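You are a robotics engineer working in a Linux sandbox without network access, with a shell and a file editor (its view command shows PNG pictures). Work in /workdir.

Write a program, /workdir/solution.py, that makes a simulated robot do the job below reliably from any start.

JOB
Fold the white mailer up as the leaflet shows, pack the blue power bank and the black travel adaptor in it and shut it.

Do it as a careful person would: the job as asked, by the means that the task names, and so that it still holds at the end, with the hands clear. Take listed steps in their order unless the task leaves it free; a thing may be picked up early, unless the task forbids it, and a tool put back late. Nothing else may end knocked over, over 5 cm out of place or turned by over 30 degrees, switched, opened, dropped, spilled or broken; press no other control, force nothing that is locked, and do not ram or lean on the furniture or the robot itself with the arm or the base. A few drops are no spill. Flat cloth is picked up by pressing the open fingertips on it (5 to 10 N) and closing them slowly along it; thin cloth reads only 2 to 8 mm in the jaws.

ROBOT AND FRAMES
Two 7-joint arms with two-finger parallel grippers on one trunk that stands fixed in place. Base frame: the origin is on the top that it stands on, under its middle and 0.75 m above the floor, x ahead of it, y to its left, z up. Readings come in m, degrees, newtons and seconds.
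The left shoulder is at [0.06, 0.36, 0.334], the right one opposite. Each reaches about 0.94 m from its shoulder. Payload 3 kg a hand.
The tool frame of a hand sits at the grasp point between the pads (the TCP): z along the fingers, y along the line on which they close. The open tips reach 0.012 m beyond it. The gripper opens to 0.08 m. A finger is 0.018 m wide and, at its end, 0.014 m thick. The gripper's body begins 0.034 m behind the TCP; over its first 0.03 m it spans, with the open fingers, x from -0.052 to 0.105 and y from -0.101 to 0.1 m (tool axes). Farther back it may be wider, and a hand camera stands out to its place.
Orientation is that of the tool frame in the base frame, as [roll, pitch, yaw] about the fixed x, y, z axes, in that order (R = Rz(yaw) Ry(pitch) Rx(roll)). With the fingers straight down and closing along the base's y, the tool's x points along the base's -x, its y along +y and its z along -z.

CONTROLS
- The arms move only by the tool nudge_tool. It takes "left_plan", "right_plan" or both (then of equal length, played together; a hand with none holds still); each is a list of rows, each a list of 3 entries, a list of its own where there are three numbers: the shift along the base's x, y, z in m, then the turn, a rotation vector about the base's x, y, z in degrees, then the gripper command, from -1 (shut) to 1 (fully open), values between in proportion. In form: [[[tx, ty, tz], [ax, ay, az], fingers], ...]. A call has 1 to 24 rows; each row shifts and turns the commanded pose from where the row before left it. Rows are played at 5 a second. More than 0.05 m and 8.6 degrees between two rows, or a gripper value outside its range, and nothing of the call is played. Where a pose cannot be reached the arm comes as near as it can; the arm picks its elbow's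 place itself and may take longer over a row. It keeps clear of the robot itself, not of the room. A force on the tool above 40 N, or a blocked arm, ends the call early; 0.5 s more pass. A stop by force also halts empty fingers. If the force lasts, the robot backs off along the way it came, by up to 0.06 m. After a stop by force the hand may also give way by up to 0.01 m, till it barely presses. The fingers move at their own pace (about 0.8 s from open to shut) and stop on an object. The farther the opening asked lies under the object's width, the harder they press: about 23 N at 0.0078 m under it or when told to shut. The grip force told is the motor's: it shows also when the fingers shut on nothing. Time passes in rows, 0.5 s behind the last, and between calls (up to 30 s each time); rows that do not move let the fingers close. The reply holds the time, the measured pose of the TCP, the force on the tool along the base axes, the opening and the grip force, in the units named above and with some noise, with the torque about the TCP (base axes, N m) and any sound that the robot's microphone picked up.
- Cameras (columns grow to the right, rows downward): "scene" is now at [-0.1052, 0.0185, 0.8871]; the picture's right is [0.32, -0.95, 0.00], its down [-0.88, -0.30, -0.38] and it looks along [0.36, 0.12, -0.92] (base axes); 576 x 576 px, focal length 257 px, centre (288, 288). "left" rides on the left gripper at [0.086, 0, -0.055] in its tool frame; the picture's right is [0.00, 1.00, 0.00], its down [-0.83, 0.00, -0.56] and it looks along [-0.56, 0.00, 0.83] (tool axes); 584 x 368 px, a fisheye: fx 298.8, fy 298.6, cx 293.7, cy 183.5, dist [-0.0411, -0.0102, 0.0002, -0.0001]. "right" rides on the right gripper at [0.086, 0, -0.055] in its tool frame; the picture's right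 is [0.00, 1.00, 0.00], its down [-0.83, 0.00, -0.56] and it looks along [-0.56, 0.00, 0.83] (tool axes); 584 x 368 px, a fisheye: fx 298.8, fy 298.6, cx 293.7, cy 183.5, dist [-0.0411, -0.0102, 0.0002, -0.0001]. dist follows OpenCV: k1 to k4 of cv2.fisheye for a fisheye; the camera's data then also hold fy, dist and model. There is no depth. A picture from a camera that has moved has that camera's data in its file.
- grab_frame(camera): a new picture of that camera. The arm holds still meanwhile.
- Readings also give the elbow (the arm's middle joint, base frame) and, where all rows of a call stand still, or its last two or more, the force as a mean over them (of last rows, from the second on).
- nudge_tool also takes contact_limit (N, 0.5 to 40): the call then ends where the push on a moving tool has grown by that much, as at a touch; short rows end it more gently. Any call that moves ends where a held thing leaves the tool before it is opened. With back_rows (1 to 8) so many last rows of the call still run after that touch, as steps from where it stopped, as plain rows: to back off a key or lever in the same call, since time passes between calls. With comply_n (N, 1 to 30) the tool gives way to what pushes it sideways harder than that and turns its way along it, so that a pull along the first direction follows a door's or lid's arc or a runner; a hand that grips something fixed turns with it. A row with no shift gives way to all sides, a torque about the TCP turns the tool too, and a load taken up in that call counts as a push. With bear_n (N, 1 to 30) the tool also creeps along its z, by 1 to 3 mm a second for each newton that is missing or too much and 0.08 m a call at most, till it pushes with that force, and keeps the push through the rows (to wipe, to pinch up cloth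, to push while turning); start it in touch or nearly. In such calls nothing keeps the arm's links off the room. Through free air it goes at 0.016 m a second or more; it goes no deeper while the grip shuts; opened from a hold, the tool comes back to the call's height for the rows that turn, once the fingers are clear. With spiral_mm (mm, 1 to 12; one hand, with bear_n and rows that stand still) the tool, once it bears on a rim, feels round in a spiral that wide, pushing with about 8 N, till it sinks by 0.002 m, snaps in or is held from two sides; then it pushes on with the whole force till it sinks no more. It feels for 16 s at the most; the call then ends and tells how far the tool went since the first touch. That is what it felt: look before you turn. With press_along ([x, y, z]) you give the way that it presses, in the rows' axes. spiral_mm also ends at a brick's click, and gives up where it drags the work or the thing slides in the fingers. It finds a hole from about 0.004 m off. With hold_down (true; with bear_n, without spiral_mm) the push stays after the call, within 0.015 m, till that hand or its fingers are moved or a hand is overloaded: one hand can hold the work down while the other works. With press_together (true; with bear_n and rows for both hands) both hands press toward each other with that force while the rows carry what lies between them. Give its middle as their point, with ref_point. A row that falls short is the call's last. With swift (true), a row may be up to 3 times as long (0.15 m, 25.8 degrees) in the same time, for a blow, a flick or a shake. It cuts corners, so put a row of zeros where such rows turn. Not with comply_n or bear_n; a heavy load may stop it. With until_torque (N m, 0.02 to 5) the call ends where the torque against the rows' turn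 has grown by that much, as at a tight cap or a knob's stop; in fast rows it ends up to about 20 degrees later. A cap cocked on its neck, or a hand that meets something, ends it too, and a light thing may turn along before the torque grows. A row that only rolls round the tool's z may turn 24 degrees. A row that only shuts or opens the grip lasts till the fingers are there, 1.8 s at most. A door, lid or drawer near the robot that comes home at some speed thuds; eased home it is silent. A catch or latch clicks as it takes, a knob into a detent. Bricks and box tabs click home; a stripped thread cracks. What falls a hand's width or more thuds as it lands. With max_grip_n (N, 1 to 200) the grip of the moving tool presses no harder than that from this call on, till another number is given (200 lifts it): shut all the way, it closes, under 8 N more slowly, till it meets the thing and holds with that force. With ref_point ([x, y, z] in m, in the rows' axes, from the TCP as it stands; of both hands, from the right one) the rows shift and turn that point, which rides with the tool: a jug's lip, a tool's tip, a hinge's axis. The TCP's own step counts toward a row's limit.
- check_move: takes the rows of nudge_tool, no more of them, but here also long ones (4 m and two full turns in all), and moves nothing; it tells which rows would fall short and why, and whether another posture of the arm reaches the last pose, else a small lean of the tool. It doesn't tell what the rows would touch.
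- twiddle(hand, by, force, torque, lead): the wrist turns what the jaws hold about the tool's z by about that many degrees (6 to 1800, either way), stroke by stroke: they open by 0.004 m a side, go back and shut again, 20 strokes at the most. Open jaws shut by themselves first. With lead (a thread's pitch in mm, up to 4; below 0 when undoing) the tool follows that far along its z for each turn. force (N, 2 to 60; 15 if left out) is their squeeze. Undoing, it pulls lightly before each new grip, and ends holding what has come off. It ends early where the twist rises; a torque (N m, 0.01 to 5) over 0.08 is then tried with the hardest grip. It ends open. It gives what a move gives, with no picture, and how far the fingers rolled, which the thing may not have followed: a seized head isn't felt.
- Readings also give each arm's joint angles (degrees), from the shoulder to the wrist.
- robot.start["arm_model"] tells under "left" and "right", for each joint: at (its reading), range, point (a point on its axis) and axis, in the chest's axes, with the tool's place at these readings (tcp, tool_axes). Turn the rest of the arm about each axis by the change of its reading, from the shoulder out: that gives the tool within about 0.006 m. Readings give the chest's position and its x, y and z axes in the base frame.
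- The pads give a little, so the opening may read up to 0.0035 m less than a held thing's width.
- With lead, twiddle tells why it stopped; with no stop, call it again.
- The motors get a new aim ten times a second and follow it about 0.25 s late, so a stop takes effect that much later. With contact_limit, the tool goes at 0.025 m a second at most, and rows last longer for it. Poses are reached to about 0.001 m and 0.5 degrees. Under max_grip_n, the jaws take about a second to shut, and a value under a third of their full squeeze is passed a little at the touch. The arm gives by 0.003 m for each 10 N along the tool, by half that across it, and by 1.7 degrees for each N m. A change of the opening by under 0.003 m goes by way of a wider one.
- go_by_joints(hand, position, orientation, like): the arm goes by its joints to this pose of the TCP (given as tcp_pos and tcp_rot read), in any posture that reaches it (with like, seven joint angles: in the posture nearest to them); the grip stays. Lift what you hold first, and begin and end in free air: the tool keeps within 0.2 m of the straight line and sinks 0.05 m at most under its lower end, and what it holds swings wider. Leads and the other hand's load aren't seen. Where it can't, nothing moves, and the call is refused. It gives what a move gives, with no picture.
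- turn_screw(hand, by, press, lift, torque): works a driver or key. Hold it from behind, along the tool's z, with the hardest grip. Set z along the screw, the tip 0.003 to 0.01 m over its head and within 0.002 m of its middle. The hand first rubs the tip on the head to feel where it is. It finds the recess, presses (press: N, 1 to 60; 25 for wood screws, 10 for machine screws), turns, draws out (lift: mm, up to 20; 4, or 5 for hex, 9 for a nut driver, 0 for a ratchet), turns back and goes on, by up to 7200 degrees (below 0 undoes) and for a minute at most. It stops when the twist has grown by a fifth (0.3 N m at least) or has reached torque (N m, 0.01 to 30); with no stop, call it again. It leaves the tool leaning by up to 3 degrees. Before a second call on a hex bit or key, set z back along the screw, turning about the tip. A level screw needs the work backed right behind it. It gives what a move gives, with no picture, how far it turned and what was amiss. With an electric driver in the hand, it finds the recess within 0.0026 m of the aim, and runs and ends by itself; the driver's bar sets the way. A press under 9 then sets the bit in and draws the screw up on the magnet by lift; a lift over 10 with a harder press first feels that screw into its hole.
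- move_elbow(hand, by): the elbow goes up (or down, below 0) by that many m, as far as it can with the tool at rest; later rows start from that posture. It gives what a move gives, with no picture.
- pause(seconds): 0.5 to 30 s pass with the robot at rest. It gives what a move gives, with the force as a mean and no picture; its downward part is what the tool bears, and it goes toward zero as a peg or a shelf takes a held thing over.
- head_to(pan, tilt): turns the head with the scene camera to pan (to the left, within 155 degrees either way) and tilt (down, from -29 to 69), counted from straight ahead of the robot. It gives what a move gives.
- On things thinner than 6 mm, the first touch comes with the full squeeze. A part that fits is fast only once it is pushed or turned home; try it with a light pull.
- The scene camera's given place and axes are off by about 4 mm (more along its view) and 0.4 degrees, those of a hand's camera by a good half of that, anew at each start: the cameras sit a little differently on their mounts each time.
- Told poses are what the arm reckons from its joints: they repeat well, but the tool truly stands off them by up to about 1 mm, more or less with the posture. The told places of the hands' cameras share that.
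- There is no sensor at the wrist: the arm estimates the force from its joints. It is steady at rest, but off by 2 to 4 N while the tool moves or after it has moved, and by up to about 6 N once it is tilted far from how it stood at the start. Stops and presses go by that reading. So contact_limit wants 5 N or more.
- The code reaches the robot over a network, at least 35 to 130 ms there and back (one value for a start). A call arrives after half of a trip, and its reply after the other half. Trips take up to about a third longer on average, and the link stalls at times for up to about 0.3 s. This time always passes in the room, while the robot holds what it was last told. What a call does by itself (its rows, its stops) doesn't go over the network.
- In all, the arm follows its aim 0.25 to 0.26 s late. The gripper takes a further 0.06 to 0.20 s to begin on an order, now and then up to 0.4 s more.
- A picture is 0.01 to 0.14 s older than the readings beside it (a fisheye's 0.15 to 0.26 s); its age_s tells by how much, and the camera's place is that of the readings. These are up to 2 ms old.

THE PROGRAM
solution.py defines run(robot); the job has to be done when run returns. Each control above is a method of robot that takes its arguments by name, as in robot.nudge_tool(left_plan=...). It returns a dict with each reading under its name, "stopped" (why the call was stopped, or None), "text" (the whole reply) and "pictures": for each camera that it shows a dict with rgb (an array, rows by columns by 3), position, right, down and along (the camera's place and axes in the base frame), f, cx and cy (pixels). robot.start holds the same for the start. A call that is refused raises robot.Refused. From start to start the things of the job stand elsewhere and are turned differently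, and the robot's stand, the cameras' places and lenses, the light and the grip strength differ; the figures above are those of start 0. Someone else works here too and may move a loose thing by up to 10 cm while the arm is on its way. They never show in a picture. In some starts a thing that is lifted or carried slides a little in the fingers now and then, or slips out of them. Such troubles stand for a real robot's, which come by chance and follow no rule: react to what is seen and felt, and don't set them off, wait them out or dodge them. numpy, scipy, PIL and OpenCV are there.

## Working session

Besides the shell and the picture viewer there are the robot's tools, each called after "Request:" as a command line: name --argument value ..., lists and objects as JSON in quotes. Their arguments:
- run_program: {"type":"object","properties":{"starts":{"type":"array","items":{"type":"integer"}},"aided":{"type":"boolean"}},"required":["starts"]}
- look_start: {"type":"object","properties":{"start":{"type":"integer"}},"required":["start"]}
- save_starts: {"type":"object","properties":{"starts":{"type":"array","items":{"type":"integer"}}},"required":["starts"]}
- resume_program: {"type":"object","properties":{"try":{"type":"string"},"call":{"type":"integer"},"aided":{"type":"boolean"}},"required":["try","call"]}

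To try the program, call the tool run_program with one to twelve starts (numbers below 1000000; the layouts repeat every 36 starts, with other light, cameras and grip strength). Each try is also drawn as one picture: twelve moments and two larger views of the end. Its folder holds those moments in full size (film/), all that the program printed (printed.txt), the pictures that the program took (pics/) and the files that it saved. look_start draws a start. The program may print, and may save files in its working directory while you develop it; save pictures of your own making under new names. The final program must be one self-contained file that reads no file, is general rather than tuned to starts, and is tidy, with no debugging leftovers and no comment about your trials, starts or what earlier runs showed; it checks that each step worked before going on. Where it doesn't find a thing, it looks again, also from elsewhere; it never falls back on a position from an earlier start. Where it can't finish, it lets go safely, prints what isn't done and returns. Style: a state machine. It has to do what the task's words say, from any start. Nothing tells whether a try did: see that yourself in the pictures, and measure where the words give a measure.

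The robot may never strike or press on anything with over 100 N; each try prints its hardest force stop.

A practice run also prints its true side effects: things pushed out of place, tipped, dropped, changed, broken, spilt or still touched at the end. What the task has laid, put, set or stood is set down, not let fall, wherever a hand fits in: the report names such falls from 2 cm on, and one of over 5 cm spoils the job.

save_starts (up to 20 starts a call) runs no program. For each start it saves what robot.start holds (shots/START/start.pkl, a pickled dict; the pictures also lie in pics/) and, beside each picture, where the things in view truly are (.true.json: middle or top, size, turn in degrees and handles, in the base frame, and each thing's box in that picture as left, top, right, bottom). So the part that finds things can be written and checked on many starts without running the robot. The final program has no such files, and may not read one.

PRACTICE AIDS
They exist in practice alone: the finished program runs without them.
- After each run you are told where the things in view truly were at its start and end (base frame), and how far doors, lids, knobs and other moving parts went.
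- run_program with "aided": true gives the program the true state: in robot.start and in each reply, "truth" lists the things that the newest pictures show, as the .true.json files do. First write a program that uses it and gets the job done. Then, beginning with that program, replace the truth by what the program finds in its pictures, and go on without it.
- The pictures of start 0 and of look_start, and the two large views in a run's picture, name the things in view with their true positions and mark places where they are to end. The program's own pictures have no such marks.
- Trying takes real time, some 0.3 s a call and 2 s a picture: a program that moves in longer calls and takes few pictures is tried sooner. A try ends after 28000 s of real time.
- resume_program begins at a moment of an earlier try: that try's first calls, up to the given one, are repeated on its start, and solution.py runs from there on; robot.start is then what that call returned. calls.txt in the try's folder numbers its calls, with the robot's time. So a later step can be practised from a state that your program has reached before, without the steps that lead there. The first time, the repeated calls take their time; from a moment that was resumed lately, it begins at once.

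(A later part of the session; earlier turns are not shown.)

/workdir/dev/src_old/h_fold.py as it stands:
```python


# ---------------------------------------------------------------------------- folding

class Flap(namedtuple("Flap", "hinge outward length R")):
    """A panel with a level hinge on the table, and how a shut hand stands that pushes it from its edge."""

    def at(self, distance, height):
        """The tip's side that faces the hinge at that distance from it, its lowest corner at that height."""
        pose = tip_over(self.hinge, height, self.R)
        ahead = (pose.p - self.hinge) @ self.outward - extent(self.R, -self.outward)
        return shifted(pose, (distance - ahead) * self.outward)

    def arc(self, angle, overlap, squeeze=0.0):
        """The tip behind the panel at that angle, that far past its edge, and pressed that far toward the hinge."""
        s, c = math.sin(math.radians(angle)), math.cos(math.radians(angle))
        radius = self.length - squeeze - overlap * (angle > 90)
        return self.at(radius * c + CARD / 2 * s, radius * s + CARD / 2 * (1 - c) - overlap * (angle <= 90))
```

```bash
cd /workdir; cat dev/src/h_fold.py
```

```text
# ---------------------------------------------------------------------------- folding

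# Where the mailer has to lie for each step, so that both arms have room and the table still bears it.
FLAT_PLACE = Place(0.052, 0, -90)
WING_PLACE = Place(0.122, 0, -90)
BACK_PLACE = Place(0.146, 0, -90)
SIDE_PLACE = {"left": Place(0.295, -0.04, -90), "right": Place(0.295, 0.075, -90)}
LAST_WALL_PLACE = Place(0.322, -0.056, -90)
PACK_PLACE = Place(0.28, 0, -90)

SPRUNG = 16  # The angle at which a panel rests after its first lift.
# Angles of a side's outer wall and of its inner wall against that, as the side is first lifted and then rolled.
SIDE_LIFT = ((3, 11), (7, 13), (10, 15), (13, 19), (16, 23), (19, 26), (25, 29), (31, 32), (38, 35), (45, 38), (50, 42))
SIDE_RAISE = ((18, 2), (22, 3), (25, 5), (27, 11), (28, 22), (33, 25), (38, 29), (45, 33), (52, 37), (62, 41), (75, 46))
SIDE_ROLL = ((87, 55), (90, 70), (90, 80), (90, 90))
# Opening, X and height of fingertips that squeeze a side; they rise as its tabs ride up on the bottom.
SIDE_SQUEEZE = ((0.04, 0.0755, 0.033), (0.032, 0.0795, 0.033), (0.024, 0.0835, 0.032), (0.02, 0.085, 0.0335),
                (0.016, 0.087, 0.0355), (0.012, 0.0885, 0.0375), (0.0085, 0.0895, 0.039))
# Slope of the lid, distance of the rear fingertip from its hinge, and opening, as the lid is shut.
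LID_SHUT = ((100, 0.11, 0.044), (110, 0.103, 0.044), (120, 0.096, 0.044), (128, 0.089, 0.044), (134, 0.083, 0.044),
            (138, 0.079, 0.044), (143, 0.075, 0.044), (148, 0.073, 0.044), (153, 0.072, 0.044), (157, 0.072, 0.05),
            (159, 0.071, 0.058), (161, 0.07, 0.066), (163, 0.069, 0.074), (166, 0.067, 0.08), (172, 0.066, 0.08),
            (178, 0.066, 0.08), (183, 0.066, 0.08))
LID_HINGE = vec(0.063, 0.074)


def slope(degrees):
    return heading(degrees)[:2]


def side_edge(outer, inner, length=0.07):
    """X and height of the point on the outside of an inner wall that lies that far from its hinge."""
    return (vec(0.093, CARD / 2) + 0.073 * slope(outer) + 0.007 * slope(outer + inner / 2)
            + length * slope(outer + inner) + CARD / 2 * slope(outer + inner - 90))


def near(place, goal, distance=0.012, angle=3.0):
    return np.linalg.norm(place.at() - goal.at()) < distance and abs(wrap(place.yaw - goal.yaw)) < angle


class Flap(namedtuple("Flap", "hinge outward length R")):
    """A panel with a level hinge on the table, and how a shut hand stands that pushes it from its edge."""

    def at(self, distance, height):
        """The tip's side that faces the hinge at that distance from it, its lowest corner at that height."""
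        pose = tip_over(self.hinge, height, self.R)
        ahead = (pose.p - self.hinge) @ self.outward - extent(self.R, -self.outward)
        return shifted(pose, (distance - ahead) * self.outward)

    def beyond(self, gap, height):
        return self.at(self.length + gap, height)

    def arc(self, angle, overlap, squeeze=0.0):
        """The tip behind the panel at that angle, that far past its edge, and pressed that far toward the hinge."""
        c, s = slope(angle)
        radius = self.length - squeeze - overlap * (angle > 90)
        return self.at(radius * c + CARD / 2 * s, radius * s + CARD / 2 * (1 - c) - overlap * (angle <= 90))


class Folder:
    """The folds of the mailer. Card springs back, so each crease is bent well past where it is to stay."""

    def __init__(self, rig, eyes):
        self.rig, self.eyes = rig, eyes

    def approach(self, hand, pose, opening):
        """Hovers over a pose and makes sure that the mailer is still where it was."""
        self.rig.hover(hand, pose, opening)
        self.eyes.confirm(hand)

    def hold_down(self, hand, pose, opening):
        self.rig.rest(OTHER[hand])
        self.approach(hand, pose, opening)
        self.rig.press(hand, pose)

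    def pinch(self, hand, pose, **options):
        rig = self.rig
        rig.opening[hand] = 0.01
        rig.must({hand: pose}, step=0.003)
        rig.grip(hand, 0, **options)
        if not 0.0012 < rig.gap(hand) < 0.006:
            raise Trouble("the fingers missed the card")

    # ------------------------------------------------------------------------ panels with a level hinge

    def prise(self, flaps):
        """Lifts flat panels by pushing on their cut edges, so that they stay far enough up for a finger."""
        rig = self.rig
        heights = rig.seat({hand: flap.beyond(0.008, 0) for hand, flap in flaps.items()})
        if len(flaps) == 1:
            (hand, flap), = flaps.items()
            if not rig.feel(hand, flap.beyond(-0.008, heights[hand])):
                raise Trouble("the finger missed an edge")
            error = (rig.pose(hand).p - flap.beyond(0, 0).p) @ flap.outward
            flaps = {hand: flap._replace(hinge=flap.hinge + error * flap.outward)}
        rig.must({hand: flap.beyond(-0.003, heights[hand]) for hand, flap in flaps.items()}, step=0.002, wait=1)
        rig.must({hand: [flap.arc(angle, -heights[hand], 0.003) for angle in np.linspace(2, 47, 10)]
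                  for hand, flap in flaps.items()})
        rig.must({hand: [flap.arc(47, 0, -0.006), flap.beyond(0.01, 0.6 * flap.length)]
                  for hand, flap in flaps.items()}, step=0.012)

    def bend(self, flaps, start, top, overlap):
        """Pushes raised panels over to the top angle, with the tips at last that far past their edges."""
        rig = self.rig
        start = min(start, 80)
        rig.must({hand: [flap.arc(start, -0.02, -0.008), flap.arc(start, 0.011, -0.007)]
                  for hand, flap in flaps.items()}, step=0.012)
        up = np.r_[np.linspace(start, 90, math.ceil((90 - start) / 7) + 1), np.arange(top, 95, -6.0)[::-1]]
        rig.must({hand: [flap.arc(angle, np.interp(angle, (90, 120, max(top, 121)), (0.011, 0.013, overlap)),
                                  0.002 * (angle < 110)) for angle in up] for hand, flap in flaps.items()})
        rig.dwell()
        rig.must({hand: [flap.arc(angle, np.interp(angle, (120, max(top, 121)), (0.013, overlap)))
                         for angle in np.arange(top - 10, 0.55 * top - 25, -10)] for hand, flap in flaps.items()})

    def fold_flap(self, hand, flap, angle, top, overlap=0.013):
        self.rig.hover(hand, flap.beyond(0.008, 0), 0)
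        if angle < 9:
            self.prise({hand: flap})
        else:
            self.rig.descend({hand: flap.arc(min(angle, 80), 0, -0.008)}, 0.02)
        self.bend({hand: flap}, max(angle, SPRUNG), top, overlap)
        self.rig.leave(*HANDS, over=0.05)

    def crease_tuck(self, shape):
        """The tuck flap is left springy: pressing on the front wall, it keeps the lid shut."""
        box = shape.place
        self.hold_down("left", tip_over(box.at(-0.068, 0.12), CARD, attitude(box.yaw + 18)), 0.04)
        flap = Flap(box.at(0.04, 0.254), heading(box.yaw + 90), 0.0665, attitude(box.yaw + 180))
        self.fold_flap("right", flap, shape.angles["tuck"], 112)

    def crease_wings(self, shape, hands):
        """Two flat wings are prised against each other; else one is folded while the other hand holds the lid."""
        rig, box = self.rig, shape.place
        broad = {hand: Flap(box.at(-SIDE[hand] * 0.082, 0.206), heading(box.yaw + 90 + 90 * SIDE[hand]), 0.063,
                            attitude(box.yaw + 90)) for hand in HANDS}
        narrow = {hand: flap._replace(R=attitude(box.yaw + 90 - 90 * SIDE[hand])) for hand, flap in broad.items()}
        if max(shape.angles[hand + " wing"] for hand in HANDS) < 9:
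            rig.hover("left", broad["left"].beyond(0.008, 0), 0)
            self.approach("right", broad["right"].beyond(0.008, 0), 0)
            self.prise(broad)
            self.bend(narrow, SPRUNG, 154, 0.024)
            rig.leave(*HANDS, over=0.05)
            return
        hand, other = hands[0], OTHER[hands[0]]
        self.hold_down(other, tip_over(box.at(-SIDE[other] * 0.075, 0.09), CARD,
                                       attitude(box.yaw + 90 - 70 * SIDE[other])), 0)
        self.fold_flap(hand, narrow[hand], shape.angles[hand + " wing"], 154, 0.024)

    def crease_front(self, shape):
        box = shape.place
        self.hold_down("left", tip_over(box.at(-0.115, 0.042), CARD, attitude(box.yaw - 90, 4, box.yaw - 90)), 0.07)
        flap = Flap(box.at(0.025, -0.0615), heading(box.yaw - 90), 0.0725, attitude(box.yaw + 180))
        self.fold_flap("right", flap, shape.angles["front"], 140)

    # ------------------------------------------------------------------------ the back wall, by a wing of the lid

    @staticmethod
    def on_wing(box, back, short=0.0):
        """The right hand on the right wing, with the back wall at an angle and the lid level."""
        Y, z = vec(0.0615, CARD / 2) + (0.0725 - short) * slope(back) + (0.062, 0.03)
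        return Pose(box.at(0.082, Y, z), attitude(box.yaw + 90))

    def take_wing(self, shape):
        rig, pose = self.rig, self.on_wing(shape.place, shape.angles["back"])
        self.approach("right", pose, 0.03)
        rig.descend({"right": pose}, 0.05)
        rig.must({"right": pose}, step=0.015)
        self.pinch("right", pose)

    def drop_wing(self, goal, back):
        rig = self.rig
        rig.must({"right": self.on_wing(goal, back)}, step=0.012)
        self.eyes.expect(goal)
        rig.grip("right", 0.03)
        rig.leave("right", over=0.06)

    def crease_back(self, shape):
        """The wing cranks the back wall over and then takes the mailer forward."""
        rig, box, back = self.rig, BACK_PLACE, shape.angles["back"]
        hold = tip_over(box.at(-0.058, -0.034), CARD, attitude(box.yaw + 90))
        rig.rest("right")
        rig.hover("left", hold, 0.04)
        self.take_wing(shape)
        rig.must({"right": self.on_wing(box, back)}, step=0.01)
        self.eyes.expect(box)
        rig.press("left", shifted(hold, -0.001 * UP))
        for start in (back, 80):
            rig.must({"right": [self.on_wing(box, angle, 0.0005) for angle in np.arange(137, start, -6.5)[::-1]]})
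            rig.dwell()
            rig.must({"right": [self.on_wing(box, angle, 0.0005) for angle in np.linspace(130, 80, 7)]})
        rig.leave("left")
        self.drop_wing(SIDE_PLACE["left"], 73)

    # ------------------------------------------------------------------------ carrying by the front wall

    @staticmethod
    def on_front(box, X, lean=0.0):
        return tip_over(box.at(X, -0.0615 - lean), 0.056, attitude(box.yaw + 180))

    def take_front(self, shape, X):
        rig = self.rig
        start = self.on_front(shape.place, X, 0.05 * slope(shape.angles["front"])[0])
        rig.rest("left")
        self.approach("right", start, 0.03)
        rig.descend({"right": start}, 0.03)
        rig.must({"right": start}, step=0.015)
        self.pinch("right", self.on_front(shape.place, X), max_grip_n=200)

    def drop_front(self, goal, X):
        rig = self.rig
        rig.move({"right": self.on_front(goal, X)}, step=0.01)
        self.eyes.expect(goal)
        rig.grip("right", 0.03)
        rig.leave("right")

    def carry(self, shape, goal):
        if shape.angles["front"] > 60:
            self.take_front(shape, 0.03)
            self.drop_front(goal, 0.03)
        else:
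            self.rig.rest("left")
            self.take_wing(shape)
            self.drop_wing(goal, shape.angles["back"])

    # ------------------------------------------------------------------------ the ears

    def turn_ear(self, shape, hand, wall):
        """On a back ear the hand leans out, so that it passes the lid's wing."""
        rig, box = self.rig, shape.place
        sx, sy = -SIDE[hand], 1 if wall == "back" else -1

        def fork(angle, lean_out=0.0):
            c, s = slope(angle)
            along = sx * c * heading(box.yaw) - sy * s * heading(box.yaw + 90)
            lean = np.interp(angle, (50, 120), (0, 16)) if wall == "back" else 0
            point = box.at(sx * 0.09, sy * (0.0615 + lean_out)) + (0.049 if wall == "back" else 0.042) * along
            return tip_over(point, 0.05 - 0.009 * slope(lean)[1], attitude(bearing(-along), lean, bearing(along)))

        start = max(shape.angles["%s %s ear" % (hand, wall)], 0)
        rig.hover(hand, fork(start, 0.012), 0.05)
        rig.descend({hand: fork(start, 0.012)}, 0.035)
        rig.must({hand: shifted(fork(start, 0.012), 0.002 * UP)}, step=0.02)
        self.pinch(hand, fork(start), max_grip_n=12)
        rig.must({hand: [fork(angle) for angle in np.arange(153, start, -8.0)[::-1]]}, wait=1)
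        rig.dwell()
        rig.must({hand: [fork(angle) for angle in np.linspace(153, 88, 9)]})
        rig.grip(hand, 0.02, max_grip_n=200)
        rig.leave(hand, over=0.04)

    def turn_ears(self, shape, hand, walls):
        box, other = shape.place, OTHER[hand]
        X = 0.175 if other == "right" else -0.155
        self.hold_down(other, tip_over(box.at(X, 0.04), CARD, attitude(box.yaw + 90 - 90 * SIDE[other])), 0)
        for wall in walls:
            self.turn_ear(shape, hand, wall)
        self.rig.leave(other, over=0.01)

    def gather_ears(self, box):
        """The left hand draws both left ears together, which stands the front and back walls up and holds the box."""
        rig = self.rig
        steps = [(opening, tip_over(box.at(-0.092, Y), z, attitude(box.yaw + turn))) for opening, Y, z, turn in (
            (0.044, 0.004, 0.07, 6), (0.036, 0.003, 0.068, 9), (0.028, 0.002, 0.066, 12), (0.02, 0.001, 0.063, 15),
            (0.012, 0, 0.06, 18), (0.006, 0, 0.057, 18))]
        rig.rest("right")
        self.approach("left", steps[0][1], steps[0][0])
        rig.descend({"left": steps[0][1]}, 0.012)
        for rig.opening["left"], pose in steps:
            rig.must({"left": pose}, step=0.002, wait=1)

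    # ------------------------------------------------------------------------ the side walls

    def lift_side(self, box, hand):
        """Prises a side up on one corner of the fingertip, gets the other corner below its edge and creases it."""
        rig, sx = self.rig, -SIDE[hand]
        upright, outward = attitude(box.yaw + 90 + 90 * sx), sx * heading(box.yaw)
        radial = bearing(box.at(sx * 0.25) - FOOT[hand])
        first = upright.T @ (-0.009 * outward - 0.0145 * heading(box.yaw + 90)) + TIP * UP

        def touching(corner, Y, X, z, yaw, lean):
            R = about(heading(radial + 90), lean) @ about(UP, -sx * yaw) @ upright
            return Pose(box.at(sx * X, Y, z) - R @ corner, R)

        def on_first(X, z, yaw=6, lean=0):
            return touching(first, -0.0145, X, z, yaw, lean)

        rig.hover(hand, on_first(0.251, 0), 0)
        height = rig.seat({hand: on_first(0.251, 0)})[hand]
        if not rig.feel(hand, on_first(0.235, height)):
            raise Trouble("the finger missed an edge")
        box = box.moved((rig.pose(hand).p - on_first(0.243, 0).p) @ outward * outward)
        rig.must({hand: on_first(0.24, height)}, step=0.001, wait=1)
        lift = [side_edge(0, angle, 0.0665) + (0, height) for angle in (1, 3, 6, 10)]
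        rig.must({hand: [on_first(*point) for point in lift]})
        X, z = lift[-1]
        flush = on_first(X, z, 0, 15)
        second = flush.R.T @ (box.at(sx * X, 0.0145, z) - flush.p)
        rig.must({hand: [on_first(X, z, 6, lean) for lean in (4, 8, 12, 15, 15)] + [on_first(X, z, 3, 15), flush]
                  + [touching(second, 0.0145, X, z, yaw, lean) for yaw, lean in (
                      (-3, 15), (-5, 15), (-5, 15), (-5, 11), (-5, 7), (-5, 3), (-5, 0), (0, 0))]})
        path = [side_edge(*angles) + (-0.0035 if angles[0] < 20 else -0.002, height) for angles in SIDE_LIFT]
        rig.must({hand: [touching(second, 0.0145, X, z, 0, 0) for X, z in path]}, step=0.01)
        rig.dwell(2)
        rig.must({hand: [on_first(0.19, 0.12, 0), on_first(0.225, 0.1, 0)]}, step=0.015)
        return box

    def roll_side(self, box, hand):
        """One finger rolls the inner wall over the ears, and both squeeze the side till its tabs click home."""
        rig, sx, R = self.rig, -SIDE[hand], attitude(box.yaw + 90)

        def astride(X, z):
            return tip_over(box.at(sx * X, 0.004), z, R)

        def face(X, z):
            return astride(X + 0.0145 + rig.opening[hand] / 2, z)

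        def behind(outer, inner, squeeze=0.0):
            over = outer + inner > 90
            X, z = side_edge(outer, inner, 0.07 - 0.015 * over)
            return face(X - squeeze, z - 0.015 * (not over))

        rig.must({hand: [face(0.245, 0.08), face(0.25, 0.04)]}, step=0.015)
        rig.must({hand: [behind(*angles, 0.001) for angles in SIDE_RAISE]}, step=0.012)
        for rig.opening[hand] in (0.016, 0.032, 0.048, 0.065):
            rig.must({hand: behind(*SIDE_RAISE[-1], 0.001)})
        rig.must({hand: [behind(*angles) for angles in SIDE_ROLL] + [face(0.033, 0.063)]}, step=0.008)
        for rig.opening[hand] in (0.056, 0.048):
            rig.must({hand: face(0.033, 0.063)})
        rig.must({hand: face(0.033, 0.033)}, step=0.005)
        rig.clicks = 0
        for rig.opening[hand], X, z in SIDE_SQUEEZE:
            rig.must({hand: astride(X, z)}, step=0.002, wait=1 if rig.opening[hand] > 0.022 else 2)
        for force in (6, 9, 6):
            rig.opening[hand] = 0.014
            rig.must({hand: astride(0.0895, 0.039)}, step=0.003, wait=2)
            if rig.clicks >= 2:
                break
            rig.opening[hand] = 0
            rig.must({hand: astride(0.0885, 0.039)}, wait=4, max_grip_n=force)
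            for z in (0.034, 0.031, 0.029, 0.027, 0.025):
                if rig.clicks < 2 and rig.force(hand)[2] < 22:
                    rig.move({hand: astride(0.0885, z)}, step=0.002, wait=1)
        rig.grip(hand, 0.03, max_grip_n=200)
        rig.leave(hand, over=0.055)

    def fold_side(self, shape, hand):
        rig, box = self.rig, shape.place
        if shape.angles[hand + " outer"] < 12:
            box = self.lift_side(box, hand)
        else:
            pose = tip_over(box.at(-SIDE[hand] * 0.26), 0.1, attitude(box.yaw + 90))
            rig.hover(hand, pose, 0)
            rig.descend({hand: pose}, 0)
        self.eyes.expect(box)
        seen = self.eyes.glance(hand)
        if seen.angles[hand + " outer"] < 12:
            raise Trouble("the side did not stay up")
        self.roll_side(seen.place, hand)

    def fold_right_side(self, shape):
        self.gather_ears(shape.place)
        self.fold_side(shape, "right")
        self.rig.leave("left")

    def fold_left_side(self, shape):
        rig = self.rig
        self.take_front(shape, 0.07)
        try:
            hold = self.on_front(LAST_WALL_PLACE, 0.07)
            rig.must({"right": hold}, step=0.01)
            rig.must({"right": shifted(hold, -0.003 * UP)}, step=0.001)
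            self.fold_side(shape._replace(place=LAST_WALL_PLACE), "left")
        finally:
            rig.let_go("left")
            rig.rest("left")
            self.drop_front(PACK_PLACE, 0.07)

    # ------------------------------------------------------------------------ the lid

    def raise_lid(self, box, start):
        rig, R = self.rig, attitude(box.yaw + 90, 20, box.yaw + 90)

        def behind(angle, gap):
            past = angle > 70
            Y, z = (LID_HINGE + (0.108 if past else 0.1215) * slope(angle) + CARD / 2 * slope(angle - 90)
                    + 0.0103 * slope(-20) + TIP * past * slope(70))
            return Pose(box.at(0, Y + gap, z), R)

        self.approach("right", shifted(behind(start, 0.04), 0.06 * UP), 0)
        rig.must({"right": [behind(start, 0.04), behind(start, 0.015)]}, step=0.02)
        rig.must({"right": [behind(start, 0)] + [behind(angle, -0.002) for angle in np.arange(105, start, -5)[::-1]]},
                 step=0.012)
        rig.dwell(2)
        rig.must({"right": [behind(angle, 0) for angle in (95, 85, 75, 71)]})
        rig.by("right", 0.1 * UP, step=0.015)

    def tuck_lid(self, box, start):
        """Astride the lid's front crease, one finger pushes the lid down and the other steers the tuck flap in."""
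        rig = self.rig

        def astride(angle, distance):
            Y, z = LID_HINGE + distance * slope(angle) + CARD / 2 * slope(angle - 90)
            return tip_over(box.at(0, Y - rig.opening["right"] / 2), z, attitude(box.yaw + 180))

        rig.opening["right"] = LID_SHUT[0][2]
        first = shifted(astride(start, 0.12), 0.008 * heading(box.yaw + 90))
        self.approach("right", shifted(first, 0.055 * UP), LID_SHUT[0][2])
        rig.must({"right": shifted(first, 0.055 * UP)}, wait=3)
        rig.must({"right": shifted(first, -0.006 * UP)}, step=0.008)
        for angle, distance, opening in LID_SHUT:
            if angle > start + 5:
                rig.opening["right"] = opening
                rig.must({"right": astride(angle, distance)}, step=0.006)
                if rig.force("right")[2] > 14:
                    break
        rig.dwell()
        rig.by("right", 0.03 * UP, step=0.006)
        rig.leave("right")

    def press_lid(self, box):
        pose = tip_over(box.at(0, -0.035), 0.0755, attitude(box.yaw + 180))
        self.approach("right", pose, 0)
        self.rig.descend({"right": pose}, 0.035)
        self.rig.move({"right": shifted(pose, -0.004 * UP)}, step=0.004)
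        self.rig.dwell()
        self.rig.leave("right")

    def work_lid(self, shape):
        """Does the next thing that the lid needs."""
        start = shape.angles["back"] + shape.angles["lid"]
        self.rig.rest("left")
        if start < 75:
            self.raise_lid(shape.place, start - 3)
        elif start < 155:
            self.tuck_lid(shape.place, start)
        else:
            self.press_lid(shape.place)
```

```bash
cd /workdir; cat dev/src/f_items.py dev/src/g_slide.py dev/src/i_job.py
```

```text
# ---------------------------------------------------------------------------- handling the two items

Grasp = namedtuple("Grasp", "hand R across")
ASIDE = 0.42  # An item that far to the side is clear of the folding.


def in_the_way(item, place):
    return (footprint(item, place)[:, 1] * np.sign(place.y)).min() < (0.345 if place.y > 0 else 0.315)


class Handler:
    """Picks the items up and sets them down."""

    def __init__(self, rig, eyes):
        self.rig, self.eyes = rig, eyes

    def grasps(self, item, place, leans=(0,), skews=(0,)):
        """The grasps on two flat sides that the arms reach with ease, the most upright first."""
        options = []
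        for hand in HANDS:
            radius = np.linalg.norm(place.at() - FOOT[hand])
            for turn in (90, 270) if item.length > 0.06 else (0, 90, 180, 270):
                across = item.width if turn % 180 else item.length
                for skew in skews:
                    for lean in leans:
                        yaw = place.yaw + turn + skew
                        if radius < 0.75:
                            options.append((lean + 1.5 * abs(skew) + 25 * (radius > 0.45) + 100 * across,
                                            Grasp(hand, attitude(yaw, lean, yaw), across)))
        for _, grasp in sorted(options, key=lambda option: option[0]):
            if self.rig.can_work(grasp.hand, tip_over(place.at(), 0.004, grasp.R)):
                yield grasp

    def parking(self, item, grasp):
        """The pose that sets an item down at the side of the table, where an upright hand gets it again; or None."""
        room, hand = self.eyes.room_for(item), grasp.hand
        spots = Room.cells()[::2, ::2].reshape(-1, 2)
        radius = np.linalg.norm(spots - FOOT[hand][:2], axis=1)
        margin = np.minimum(room.distance(spots) - 0.02, room.inside(spots))
        cost = np.abs(radius - 0.36) + 4 * np.maximum(0.09 - margin, 0)
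        usable = np.flatnonzero((margin > 0.055) & (radius > 0.32) & (radius < 0.6) & (spots[:, 0] > 0.1)
                                & (spots[:, 1] * SIDE[hand] > ASIDE))
        lean = math.degrees(math.acos(min(1, -grasp.R[2, 2])))
        for spot in spots[usable[np.argsort(cost[usable])[:20]]]:
            outward = bearing(spot - FOOT[hand][:2])
            for yaw in (outward, 90 * SIDE[hand], 0, -40 * SIDE[hand]):
                pose = tip_over(spot, 0.004, attitude(yaw, lean, yaw))
                if self.rig.ease(hand, pose) > 0.3:
                    return pose
        return None

    def draw_out(self, item, place):
        """Drags an item that no grasp reaches away from the nearer arm's foot, by a fingertip on its top."""
        rig = self.rig
        nearer = min(HANDS, key=lambda name: np.linalg.norm(place.at() - FOOT[name]))
        outward = bearing(place.at() - FOOT[nearer])
        way = 0.07 * heading(outward * 0.4)
        for hand in (nearer, OTHER[nearer]):
            for lean in (25, 35, 45):
                for toward in (outward, outward * 0.7, outward * 0.4, 0):
                    start = tip_over(place.at(), item.height, attitude(toward, lean, toward))
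                    if rig.can_work(hand, start, shifted(start, way)):
                        rig.rest(OTHER[hand])
                        rig.hover(hand, start, 0)
                        rig.descend({hand: start}, 0.004)
                        rig.by(hand, -0.0065 * UP, step=0.0015)
                        rig.by(hand, way, step=0.005)
                        rig.leave(hand)
                        self.eyes.item_near(item, place.moved(way), hand)
                        return
        raise Trouble("the %s is out of reach" % item.name)

    def holds(self, grasp):
        return -0.007 < self.rig.gap(grasp.hand) - grasp.across < 0.012

    def pick(self, item, place, grasp, height):
        """Grips an item with the fingertips at a height and lifts it a little."""
        rig, hand = self.rig, grasp.hand
        over = tip_over(place.at(), item.height + 0.06, grasp.R)
        rig.rest(OTHER[hand])
        rig.hover(hand, over, OPEN)
        rig.descend({hand: over}, 0)
        seen = self.eyes.item_near(item, place, hand)
        if np.linalg.norm(seen.at() - place.at()) > 0.02 or abs(seen.yaw - place.yaw) > 12:
            raise Trouble("the %s lies elsewhere now" % item.name)
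        R = about(UP, seen.yaw - place.yaw) @ grasp.R
        rig.must({hand: tip_over(seen.at(), item.height + 0.01, R)}, step=0.025)
        if rig.feel(hand, tip_over(seen.at(), height, R), step=0.004, limit=8):
            raise Trouble("a finger came down on the %s" % item.name)
        rig.grip(hand, 0, max_grip_n=200)
        if not (self.holds(grasp) and rig.by(hand, 0.02 * UP, step=0.01) and self.holds(grasp)):
            self.set_down(grasp, tip_over(seen.at(), height, R))
            raise Trouble("the fingers did not get the %s" % item.name)

    def carry(self, item, grasp, goal, low):
        """Takes an item round the arm's foot, low and over the table, so that a slip does no harm."""
        rig, room, hand = self.rig, self.eyes.room_for(item, only_tall=True), grasp.hand
        way = np.linspace(polar(hand, rig.aim[hand]), polar(hand, goal), 21)
        for values in way[1:-1]:
            while values[1] > 0.245 and room.inside(FOOT[hand] + values[1] * heading(values[0])) < 0.045:
                values[1] -= 0.005
            values[5] = max(values[5], 170 * (0.31 - values[1]))
        near_things = room.distance(np.array([from_polar(hand, values).p for values in way])) < 0.11
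        way[:, 2] = low + TIP + np.where(np.convolve(near_things, np.ones(3), "same") > 0, 0.09, 0.02)
        rig.must({hand: [from_polar(hand, values) for values in way]}, step=0.025)
        if not self.holds(grasp):
            self.eyes.forget(item)
            raise Trouble("the %s slipped out of the fingers" % item.name)

    def set_down(self, grasp, pose):
        rig, hand = self.rig, grasp.hand
        rig.move({hand: shifted(pose, 0.015 * UP)}, step=0.015)
        rig.feel(hand, shifted(pose, -0.002 * UP), step=0.003, limit=7)
        rig.grip(hand, OPEN)
        rig.leave(hand, over=0.04)

    def park(self, item, grasp, height):
        """Sets down at the side what the hand holds."""
        pose = shifted(self.parking(item, grasp), (height - 0.004) * UP)
        self.carry(item, grasp, pose, height)
        self.set_down(grasp, pose)
        self.eyes.item_near(item, Place(*pose.p[:2], bearing(pose.R[:, 1])), grasp.hand)

    def put_aside(self, item):
        place = self.eyes.item(item)
        grasps = self.grasps(item, place, (0, 14, 28, 40), (0, -15, 15))
        grasp = next((grasp for grasp in grasps if self.parking(item, grasp)), None)
        if grasp is None:
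            self.draw_out(item, place)
        else:
            self.pick(item, place, grasp, 0.004)
            self.park(item, grasp, 0.004)

    def pack(self, item, box, X):
        """Lowers an item into the mailer till the hand's body meets the rim, a finger's width over the bottom."""
        rig, place, height = self.rig, self.eyes.item(item), 0.012
        grasp = next(self.grasps(item, place), None)
        if grasp is None:
            self.put_aside(item)
            return
        hand, R = grasp.hand, attitude(box.yaw + 90)
        self.pick(item, place, grasp, height)
        beside = tip_over(box.at(-SIDE[hand] * 0.16, 0.01), 0.09 + height, R)
        self.carry(item, grasp, beside, height)
        rig.must({hand: [beside, tip_over(box.at(X, 0.004), 0.09 + height, R)]}, step=0.025)
        if not self.holds(grasp):
            self.eyes.forget(item)
            raise Trouble("the %s slipped out of the fingers" % item.name)
        if rig.feel(hand, tip_over(box.at(X, 0.004), 0.038, R), step=0.008, limit=8) and rig.pose(hand).p[2] > 0.075:
            rig.must({hand: [tip_over(box.at(X, 0.004), 0.09 + height, R), beside]}, step=0.02)
            self.park(item, grasp, height)
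            raise Trouble("the %s met the rim" % item.name)
        rig.feel(hand, tip_over(box.at(X, 0.004), 0.028, R))
        rig.grip(hand, grasp.across + 0.006)
        rig.dwell(1)
        rig.leave(hand, over=0.06)
        self.eyes.forget(item)


# ---------------------------------------------------------------------------- sliding the flat blank

DRAG_SPOTS = np.array([(X, Y) for X in np.arange(-0.2, 0.21, 0.025) for Y in np.arange(-0.105, 0.29, 0.025)
                       if cv2.pointPolygonTest(OUTLINE.astype(np.float32), (X, Y), True) > 0.02])


class Slider:
    """Shifts and turns the blank on the table with a shut hand."""

    def __init__(self, rig, eyes):
        self.rig, self.eyes = rig, eyes

    def come_down(self, hand, pose):
        rig = self.rig
        rig.rest(OTHER[hand])
        rig.hover(hand, pose, 0)
        rig.descend({hand: pose}, 0.004)

    def push(self, hand, path, way_in):
        rig = self.rig
        ends = (path[0], path[len(path) // 2], path[-1])
        turn = wrap(bearing(path[-1] - path[-2]) - bearing(path[2] - path[1])) if len(path) > 3 else 0

        def poses(yaw, points):
            return [tip_over(point, 0.0008, attitude(yaw + turn * share))
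                    for point, share in zip(points, np.linspace(0, 1, len(points)))]

        def comfort(yaw):
            return min(rig.ease(hand, pose) for pose in poses(yaw, ends)) - abs(wrap(yaw)) / 1000

        way = poses(max((way_in + quarter for quarter in (0, 90, 180, 270)), key=comfort), path)
        self.come_down(hand, way[0])
        rig.move({hand: way[0]}, step=0.002)
        rig.move({hand: way}, step=0.009)
        away = path[-2] - path[-1]
        rig.by(hand, np.r_[0.004 * away / np.linalg.norm(away), 0.003])
        rig.leave(hand)

    def drag_pose(self, spots, shift):
        """The first of the spots that a hand, on a corner of its fingertip, can take along the shift."""
        best = (-math.inf, None, None)
        for rank, spot in enumerate(spots):
            for hand in sorted(HANDS, key=lambda name: -(spot[1] + shift[1] / 2) * SIDE[name]):
                outward = bearing(spot + shift / 2 - FOOT[hand])
                for toward in (outward / 2, 0, outward):
                    pose = tip_over(spot, CARD, attitude(toward + 30 * SIDE[hand], 22, toward))
                    ease = min(self.rig.ease(hand, place) for place in (pose, shifted(pose, shift), above(hand, pose, HOVER)))
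                    best = max(best, (min(ease, 0.5) - 0.01 * rank, hand, pose), key=lambda option: option[0])
                    if ease >= 0.5:
                        return hand, pose
        if best[0] < 0:
            raise Trouble("no hand reaches the mailer")
        return best[1:]

    def drag(self, place, shift):
        """Drags from a spot in line with the blank's middle, so that it turns little."""
        rig, room = self.rig, self.eyes.room
        shift = vec(shift[0], shift[1], 0)
        shift *= min(1.03, 0.24 / np.linalg.norm(shift))
        spots = place.spread(DRAG_SPOTS)
        arm = spots - place.spread(MIDDLE)
        aside = np.abs(arm[:, 0] * shift[1] - arm[:, 1] * shift[0]) / np.linalg.norm(shift)
        usable = np.all([(room.inside(points) > 0.02) & (points[:, 0] > 0.125)
                         & (np.linalg.norm(points - FOOT[hand][:2], axis=1) > 0.24)
                         for points in (spots, spots + shift[:2]) for hand in HANDS], 0)
        order = np.argsort(3 * aside + np.linalg.norm(arm, axis=1) + 10 * ~usable)[:16]
        hand, pose = self.drag_pose([np.r_[spot, 0] for spot in spots[order]], shift)
        self.come_down(hand, pose)
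        if rig.move({hand: shifted(pose, -0.003 * UP)}, step=0.0015):
            rig.by(hand, shift, step=0.006)
        rig.leave(hand)
        self.eyes.expect(place.moved(shift))

    def slide(self, place, goal):
        """One push or drag that takes the blank toward its goal."""
        hand, path, way_in = plan_slide(place, goal, self.eyes.room_for(None))
        if hand:
            self.push(hand, path, way_in)
        else:
            self.drag(place, path)


# ---------------------------------------------------------------------------- the job

class Job:
    """A state machine. A state looks first: it works and stays till its goal is seen, and then names the next."""

    # State: what it brings about, and how often it may be entered.
    STATES = {
        "survey": ("finding the things", 3),
        "clear": ("making room", 9),
        "lay_out": ("laying the blank out", 36),
        "tuck": ("creasing the tuck flap", 6),
        "wings": ("folding the lid's wings", 10),
        "back": ("folding the back wall", 5),
        "front": ("folding the front wall", 7),
        "left_ears": ("turning the left ears in", 7),
        "right_ears": ("turning the right ears in", 7),
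        "right_side": ("locking the right side", 7),
        "left_side": ("locking the left side", 6),
        "pack": ("packing the power bank and the adaptor", 14),
        "lid": ("shutting the lid", 10),
    }

    def __init__(self, rig, eyes):
        self.rig, self.eyes = rig, eyes
        self.handler, self.slider, self.folder = Handler(rig, eyes), Slider(rig, eyes), Folder(rig, eyes)

    def run(self, state="survey"):
        visits = dict.fromkeys(self.STATES, 0)
        while state != "done" and visits[state] < self.STATES[state][1]:
            visits[state] += 1
            try:
                state = getattr(self, state)() or state
            except (Trouble, self.rig.robot.Refused) as trouble:
                print("While %s: %s." % (self.STATES[state][0], trouble))
                self.rig.let_go(*HANDS)
        try:
            self.rig.rest(*HANDS)
        except Trouble as trouble:
            print("While drawing back: %s." % trouble)
        left = list(self.STATES)[list(self.STATES).index(state):] if state != "done" else []
        print("Not done: %s." % ", ".join(self.STATES[name][0] for name in left) if left else "Done.")

    def survey(self):
        self.eyes.survey()
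        return "clear"

    def clear(self):
        for item in ITEMS:
            if in_the_way(item, self.eyes.item(item)):
                return self.handler.put_aside(item)
        return "lay_out"

    def lay_out(self):
        place = self.eyes.blank()
        if any(in_the_way(item, self.eyes.item(item)) for item in ITEMS):
            return "clear"
        if abs(place.x - FLAT_PLACE.x) > 0.009 or not near(place, FLAT_PLACE, 0.02, 3.4):
            return self.slider.slide(place, FLAT_PLACE)
        self.eyes.calibrate()
        return "tuck"

    def tuck(self):
        shape = self.eyes.look()
        if shape.angles["tuck"] > 40:
            return "wings"
        if not near(shape.place, FLAT_PLACE, 0.03, 7):
            return "lay_out"
        return self.folder.crease_tuck(shape)

    def wings(self):
        shape = self.eyes.look()
        hands = [hand for hand in HANDS if shape.angles[hand + " wing"] < 82]
        if not hands:
            return "back"
        if near(shape.place, WING_PLACE, 0.022, 8):
            return self.folder.crease_wings(shape, hands)
        if shape.angles["right wing"] > 75:
            return self.folder.carry(shape, WING_PLACE)
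        if abs(wrap(shape.place.yaw - WING_PLACE.yaw)) < 6:
            return self.slider.drag(shape.place, WING_PLACE.at() - shape.place.at())
        return self.slider.slide(shape.place, WING_PLACE)

    def back(self):
        shape = self.eyes.look()
        if shape.angles["back"] > 60:
            return "front"
        return self.folder.crease_back(shape)

    def front(self):
        shape = self.eyes.look()
        if shape.angles["front"] > 70:
            return "left_ears"
        if not near(shape.place, SIDE_PLACE["left"], 0.02, 4):
            return self.folder.carry(shape, SIDE_PLACE["left"])
        return self.folder.crease_front(shape)

    def ears(self, hand, following):
        shape = self.eyes.look()
        walls = [wall for wall in ("front", "back") if shape.angles["%s %s ear" % (hand, wall)] < 76]
        if not walls:
            return following
        if not near(shape.place, SIDE_PLACE[hand], 0.02, 4):
            return self.folder.carry(shape, SIDE_PLACE[hand])
        return self.folder.turn_ears(shape, hand, walls)

    def left_ears(self):
        return self.ears("left", "right_ears")

    def right_ears(self):
        return self.ears("right", "right_side")

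    @staticmethod
    def locked(shape, hand):
        return shape.angles[hand + " outer"] > 80 and shape.angles[hand + " top"] + shape.angles[hand + " inner"] > 165

    def right_side(self):
        shape = self.eyes.look()
        if self.locked(shape, "right"):
            return "left_side"
        if not near(shape.place, SIDE_PLACE["right"], 0.02, 4):
            return self.folder.carry(shape, SIDE_PLACE["right"])
        return self.folder.fold_right_side(shape)

    def left_side(self):
        shape = self.eyes.look()
        if self.locked(shape, "left"):
            return "pack"
        return self.folder.fold_left_side(shape)

    def pack(self):
        shape = self.eyes.look()
        inside = self.eyes.packed()
        if len(inside) == len(ITEMS):
            return "lid"
        if not near(shape.place, PACK_PLACE, 0.02, 6):
            return self.folder.carry(shape, PACK_PLACE)
        item = next(item for item in ITEMS if item not in inside)
        side = -np.sign(sum(inside.values()) + 1e-6)
        return self.handler.pack(item, shape.place, side * (0.026 if item == BANK else 0.03))

    def lid(self):
        shape = self.eyes.look()
        if shape.angles["back"] + shape.angles["lid"] > 175:
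            return "done"
        if shape.angles["lid"] < 0 and not near(shape.place, PACK_PLACE, 0.025, 10):
            return self.folder.carry(shape, PACK_PLACE)
        return self.folder.work_lid(shape)


def run(robot):
    rig = Rig(robot)
    Job(rig, Eyes(rig)).run()
```

```bash
cd /workdir; cat dev/devtools.py dev/build.sh dev/data.py dev/per.py dev/off.py
```

```text
# ============================================================ DEV ONLY
LOG = open('log.txt', 'w')
np.set_printoptions(precision=4, suppress=True, linewidth=200)
def log(*a):
    print(*a, file=LOG); LOG.flush()
SH={'front wall':'F','back wall':'B','lid':'L','tuck flap':'T','left front ear':'lfe','right front ear':'rfe','left back ear':'lbe','right back ear':'rbe','left outer wall':'lo','left wall top':'lt','left inner wall':'li','right outer wall':'ro','right wall top':'rt','right inner wall':'ri','left lid wing':'lw','right lid wing':'rw'}
class DevRig(Rig):
    def __init__(s, robot):
        s.pool = set(); s.n = 0; s.things = {}; s.ang = {}; s.seen = {}; s.verbose = False; s.box = None
        super().__init__(robot); s.take(robot.start)
        for h in HANDS:
            if robot.start[h + '_grip_force'] > 3: s.opening[h] = 0
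    def take(s, r):
        tr = r.get('truth', [])
        if isinstance(tr, dict): tr = tr.get('things', [])
        s.seen = {}; s.fresh = set()
        for t in tr:
            n = t['name']; s.things[n] = t; s.fresh.add(n); s.pool.add(n)
            if n == 'white mailer': s.box = Place(t['centre'][0], t['centre'][1], t['yaw']); s.tilt = (t.get('tilt'), t['centre'][2])
            elif n.startswith('white mailer ') and n[13:] in SH: s.ang[SH[n[13:]]] = s.seen[SH[n[13:]]] = t['now']
        Y = []
        for n, t in s.things.items():
            if n in s.fresh and n[13:] in ('front wall', 'back wall', 'left outer wall', 'right outer wall'):
                Y.append((n[13:], vec(*t['pivot'])))
        s.pivots = dict(Y)
    def call(s, name, **kw):
        try: r = super().call(name, **kw)
        except s.robot.Refused as e:
            log('   REFUSED', name, str(e)[:200]); raise
        s.n += 1; s.take(r)
        extra = ' '.join(l for l in r['text'].split('\n') if not l.startswith(('left_','right_','time_s','chest','head pan','pictures','truth','left joints','right joints','stopped','stops so far')))
        if name != 'grab_frame' and (r.get('stopped') or extra.strip()): log(f'   [{s.n}] {name}', r.get('stopped') and str(r['stopped'])[:110] or '', extra[:220])
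        return r
    def say(s, tag, hands='lr'):
        r = s.reading; o = f"[{s.n}] {tag} t={r['time_s']:.0f}"
        for h in HANDS:
            if h[0] in hands:
                o += f" | {h[0]} {np.round(s.pose(h).p*1000).astype(int).tolist()} F{np.round(s.force(h)).astype(int).tolist()} g{s.gap(h)*1000:.0f}".replace(', ', ',')
                if 'q' in hands: o += ' q' + str(np.round(s.joints(h)).astype(int).tolist()).replace(' ', '')
        b = s.box
        log(o, f'| box {b.x*1000:.0f},{b.y*1000:.0f},{b.yaw:.0f}' + (f' tilt{s.tilt}' if s.tilt[0] else '') if b else '', ' '.join(f'{k}={v:.0f}' for k, v in sorted(s.seen.items()) if abs(v) > 1.5))
    def look(s, c='scene'): return s.call('grab_frame', camera=c)
LONG={'F':'front','B':'back','L':'lid','T':'tuck','lfe':'left front ear','rfe':'right front ear','lbe':'left back ear','rbe':'right back ear','lo':'left outer','lt':'left top','li':'left inner','ro':'right outer','rt':'right top','ri':'right inner','lw':'left wing','rw':'right wing'}
import pickle
RECORDS=[]
def record(kind, rig, views, **more):
    RECORDS.append(dict(kind=kind, n=rig.n, t=rig.reading['time_s'], state=getattr(rig,'state',None), views=[v if isinstance(v, dict) else v.note for v in views], box=rig.box and tuple(fine_box(rig)), ang=dict(rig.ang), things={k:v for k,v in rig.things.items() if k in (BANK.name, ADAPTOR.name)}, fresh=set(rig.pool), **more))
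    pickle.dump(RECORDS, open('records.pkl','wb'))
def note(rig, camera, picture):
    return dict(camera=camera, sum=int(np.asarray(picture['rgb'], np.int64).sum()), joints={h: rig.joints(h).tolist() for h in HANDS}, poses={h: (rig.pose(h).p.tolist(), rig.pose(h).R.tolist()) for h in HANDS}, gaps={h: rig.gap(h) for h in HANDS})
class TruthEyes(Eyes):
    def view(s, camera, picture): return note(s.rig, camera, picture)
    def shoot(s, *c):
        s.rig.pool = set(); return super().shoot(*c)
    def truth_shape(s):
        rig = s.rig; s.shape = Shape(Place(*map(float, fine_box(rig))), {v: rig.ang.get(k, 0.0) for k, v in LONG.items()})
    def read_room(s, views):
        rig = s.rig; k = STAND(rig); record('room', rig, views)
        table, boxes = {'A': ((-0.45, 0.37, -0.68, 0.88), [(-0.41,-0.12,-0.25,0.5), (-0.14,0.11,0.72,0.95)]),
                        'B': ((-0.1, 0.72, -0.59, 0.95), [(0.42,0.7,-0.13,0.9), (0.19,0.43,-0.53,-0.30)]),
                        'C': ((-0.1, 0.72, -0.95, 0.56), [(0.42,0.7,-0.53,0.11), (0.19,0.43,-0.9,-0.68)])}[k]
        P = Room.cells(); cl = np.zeros(Room.SHAPE, bool)
        for x0, x1, y0, y1 in boxes: cl |= (P[...,0] > x0) & (P[...,0] < x1) & (P[...,1] > y0) & (P[...,1] < y1)
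        s.room = Room(table, cl); s.truth_shape()
        for it in ITEMS: s.get(it)
    def get(s, it):
        if it.name in s.rig.things:
            t = s.rig.things[it.name]; s.places[it] = Place(t['centre'][0], t['centre'][1], t['yaw'])
    def read_item(s, it, views):
        record('item', s.rig, views, item=it.name)
        if it.name in s.rig.pool: s.get(it)
        log('  item', it.name[:5], it.name in s.rig.pool and s.rig.things[it.name])
    def read_packed(s, views):
        out = {}
        for it in ITEMS:
            t = s.rig.things.get(it.name); b = s.shape.place
            X, Y = turned(vec(*t['centre'][:2]) - (b.x, b.y), -b.yaw)
            if abs(X) < 0.08 and abs(Y) < 0.06: out[it] = X; log('  packed', it.name[:5], '%.3f %.3f' % (X, Y), t['centre'][2], t['yaw'], t['tilt'])
        return out
    def read_blank(s, views):
        record('blank', s.rig, views); s.truth_shape(); s.rig.say('blank', '')
        for it in ITEMS: s.get(it)
    def read_mounts(s, views): record('mounts', s.rig, views)
    def read_shape(s, views):
        record('shape', s.rig, views, expected=tuple(s.shape.place)); s.truth_shape(); s.rig.seen = dict(s.rig.ang); s.rig.say('SHAPE', '')
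    def still_there(s, views):
        record('confirm', s.rig, views, expected=tuple(s.shape.place)); b = s.rig.box
        return near(b, s.shape.place, 0.006, 3)
class DevJob(Job):
    def __init__(s, rig, eyes):
        super().__init__(rig, eyes)
        for name in s.STATES: setattr(s, name, s.wrapped(name, getattr(s, name)))
        for obj, names in ((s.handler, 'draw_out pick carry set_down pack'), (s.slider, 'push drag'), (s.folder, 'prise bend take_wing drop_wing take_front drop_front turn_ear gather_ears lift_side roll_side raise_lid tuck_lid press_lid')):
            for name in names.split(): setattr(obj, name, s.traced(name, getattr(obj, name)))
    def wrapped(s, name, f):
        def g():
            s.rig.state = name; log('== %s [%d] t=%.0f' % (name, s.rig.n, s.rig.reading['time_s']))
            try: return f()
            except Trouble as e:
                import traceback
                s.rig.say('TROUBLE %s @%s' % (e, '>'.join('%s:%d' % (x.name, x.lineno) for x in traceback.extract_tb(e.__traceback__)[1:] if x.name != 'g')), 'lrq'); raise
        return g
    def traced(s, name, f):
        def g(*a, **k):
            r = f(*a, **k); s.rig.say('  ' + name, ''); return r
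        return g
def STAND(rig):
    b = rig.box
    if b.y < -0.1: return 'C'
    return 'B' if any(abs(b.x - x) < 0.012 and abs(b.y - y) < 0.012 and abs(wrap(b.yaw - a)) < 5 for x, y, a in ((0.17,0.11,135),(0.08,0.15,-91),(0.16,0.19,-140),(0.08,0.18,-77))) else 'A'
def run(robot):
    import traceback
    try: experiment(robot)
    except Exception: log(traceback.format_exc())
def fine_box(rig):
    """box place from the pivots of the parts"""
    P = {'front wall': (0, -0.0615), 'back wall': (0, 0.0615), 'left outer wall': (-0.093, 0), 'right outer wall': (0.093, 0)}
    flat = {'tuck flap': (0, 0.254), 'lid': (0, 0.134), 'left lid wing': (-0.082, 0.194), 'right lid wing': (0.082, 0.194)}
    b = rig.box; A = [(0, 0)]; W = [(b.x, b.y)]
    for n, t in rig.things.items():
        if n in rig.pool and 'pivot' in t and t['pivot'][2] < 0.0035:
            loc = turned(vec(*t['pivot'][:2]) - (b.x, b.y), -b.yaw)
            if n[13:] in P or n[13:] in flat: A.append({**P, **flat}[n[13:]]); W.append(t['pivot'][:2])
    A, W = np.array(A, float), np.array(W, float); a, w = A - A.mean(0), W - W.mean(0)
    if len(A) < 3: return b
    yaw = math.degrees(math.atan2((a[:,0]*w[:,1]-a[:,1]*w[:,0]).sum(), (a*w).sum())); o = W.mean(0) - turned(A.mean(0), yaw)
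    res = np.abs(turned(A, yaw) + o - W).max()
    if res > 0.002: log('   fine_box residual', res)
    return Place(o[0], o[1], yaw)
#!/bin/bash
cd /workdir; cat dev/src/*.py dev/devtools.py "$@" > solution.py; python3 -m py_compile solution.py
import pickle, glob, json, os, cv2, numpy as np
def load_run(d):
    """records with pictures attached"""
    R = pickle.load(open(d + '/records.pkl', 'rb')); by = {}
    cache = '/workdir/tmp/sums_' + os.path.basename(d) + '.pkl'
    if os.path.exists(cache): by = pickle.load(open(cache, 'rb'))
    else:
        for p in glob.glob(d + '/pics/*.png'): by[int(cv2.imread(p).astype(np.int64).sum())] = p
        pickle.dump(by, open(cache, 'wb'))
    for r in R:
        for v in r['views']: v['path'] = by.get(v['sum'])
    return R
def picture(v):
    c = json.load(open(v['path'][:-4] + '.json')); c['rgb'] = cv2.imread(v['path'])[:, :, ::-1].copy(); return c
def sheet(images, cols, name, scale=1.0):
    h = max(i.shape[0] for i in images); w = max(i.shape[1] for i in images); rows = -(-len(images) // cols)
    out = np.zeros((rows * h, cols * w, 3), np.uint8)
    for k, i in enumerate(images):
        if i.ndim == 2: i = np.dstack([i] * 3)
        out[k // cols * h:k // cols * h + i.shape[0], k % cols * w:k % cols * w + i.shape[1]] = np.clip(i, 0, 255)
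    if scale != 1: out = cv2.resize(out, None, fx=scale, fy=scale, interpolation=cv2.INTER_AREA if scale < 1 else cv2.INTER_CUBIC)
    cv2.imwrite('/workdir/tmp/' + name + '.png', out[:, :, ::-1])
exec(open('/workdir/dev/off.py').read()); exec(open('/workdir/dev/data.py').read())
LONG={'F':'front','B':'back','L':'lid','T':'tuck','lfe':'left front ear','rfe':'right front ear','lbe':'left back ear','rbe':'right back ear','lo':'left outer','lt':'left top','li':'left inner','ro':'right outer','rt':'right top','ri':'right inner','lw':'left wing','rw':'right wing'}
SHORT={v:k for k,v in LONG.items()}
import time
def mkviews(r, mounts):
    return [View(v['camera'], picture(v), {h: (vec(*v['joints'][h]), Pose(vec(*v['poses'][h][0]), np.array(v['poses'][h][1])), v['gaps'][h]) for h in HANDS}, mounts[v['camera']]) for v in r['views']]
def newmounts(): return {c: np.zeros(6) for c in ('scene', 'left', 'right')}
def truth(r): return Shape(Place(*r['box']), {v: r['ang'].get(k, 0.0) for k, v in LONG.items()})
def overlay(view, state, z=2, crop=True):
    im = np.array(view.picture['rgb']).copy(); im = (im * (0.55 + 0.45 * view.clear[..., None])).astype(np.uint8)
    im = cv2.resize(im, None, fx=z, fy=z, interpolation=cv2.INTER_CUBIC)
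    px, ac, sh = (p[0] for p in rim_pixels(view, panel_frames(state[None]), np.arange(len(RIMS.panel))))
    st = edge_strength(view, px, ac, 2).max(-1)
    for p, a, s, t in zip(px, ac, sh, st):
        if s:
            q = (p + 0.5) * z - 0.5; cv2.line(im, tuple(np.round(q).astype(int)), tuple(np.round(q + 2 * a).astype(int)), (0, 200, 0) if t > 0.5 else (255, 0, 0), 1)
    if crop:
        lo = np.clip((px.min(0) - 12) * z, 0, None).astype(int); hi = ((px.max(0) + 12) * z).astype(int); im = im[lo[1]:hi[1], lo[0]:hi[0]]
    return im
import glob
src=''.join(open(f).read() for f in sorted(glob.glob('/workdir/dev/src/*.py')))
exec(src)
np.set_printoptions(precision=3, suppress=True, linewidth=200)
def rep(hand, pose, other=None):
    q=posture(hand,pose)
    if q is None: return 'none'
    oq=REST_POSTURE[OTHER[hand]] if other is None else posture(OTHER[hand],other)
    own=balls(hand,q)
    return 'q%s self%.0f post%.0f oth%.0f'%(str(np.round(q).astype(int).tolist()).replace(' ',''),1000*gap_between(own[WRIST_BALLS], own[:3*BALLS_EACH]),1000*gap_between(own,POST),1000*gap_between(own,balls(OTHER[hand],oq)) if oq is not None else -999)
```

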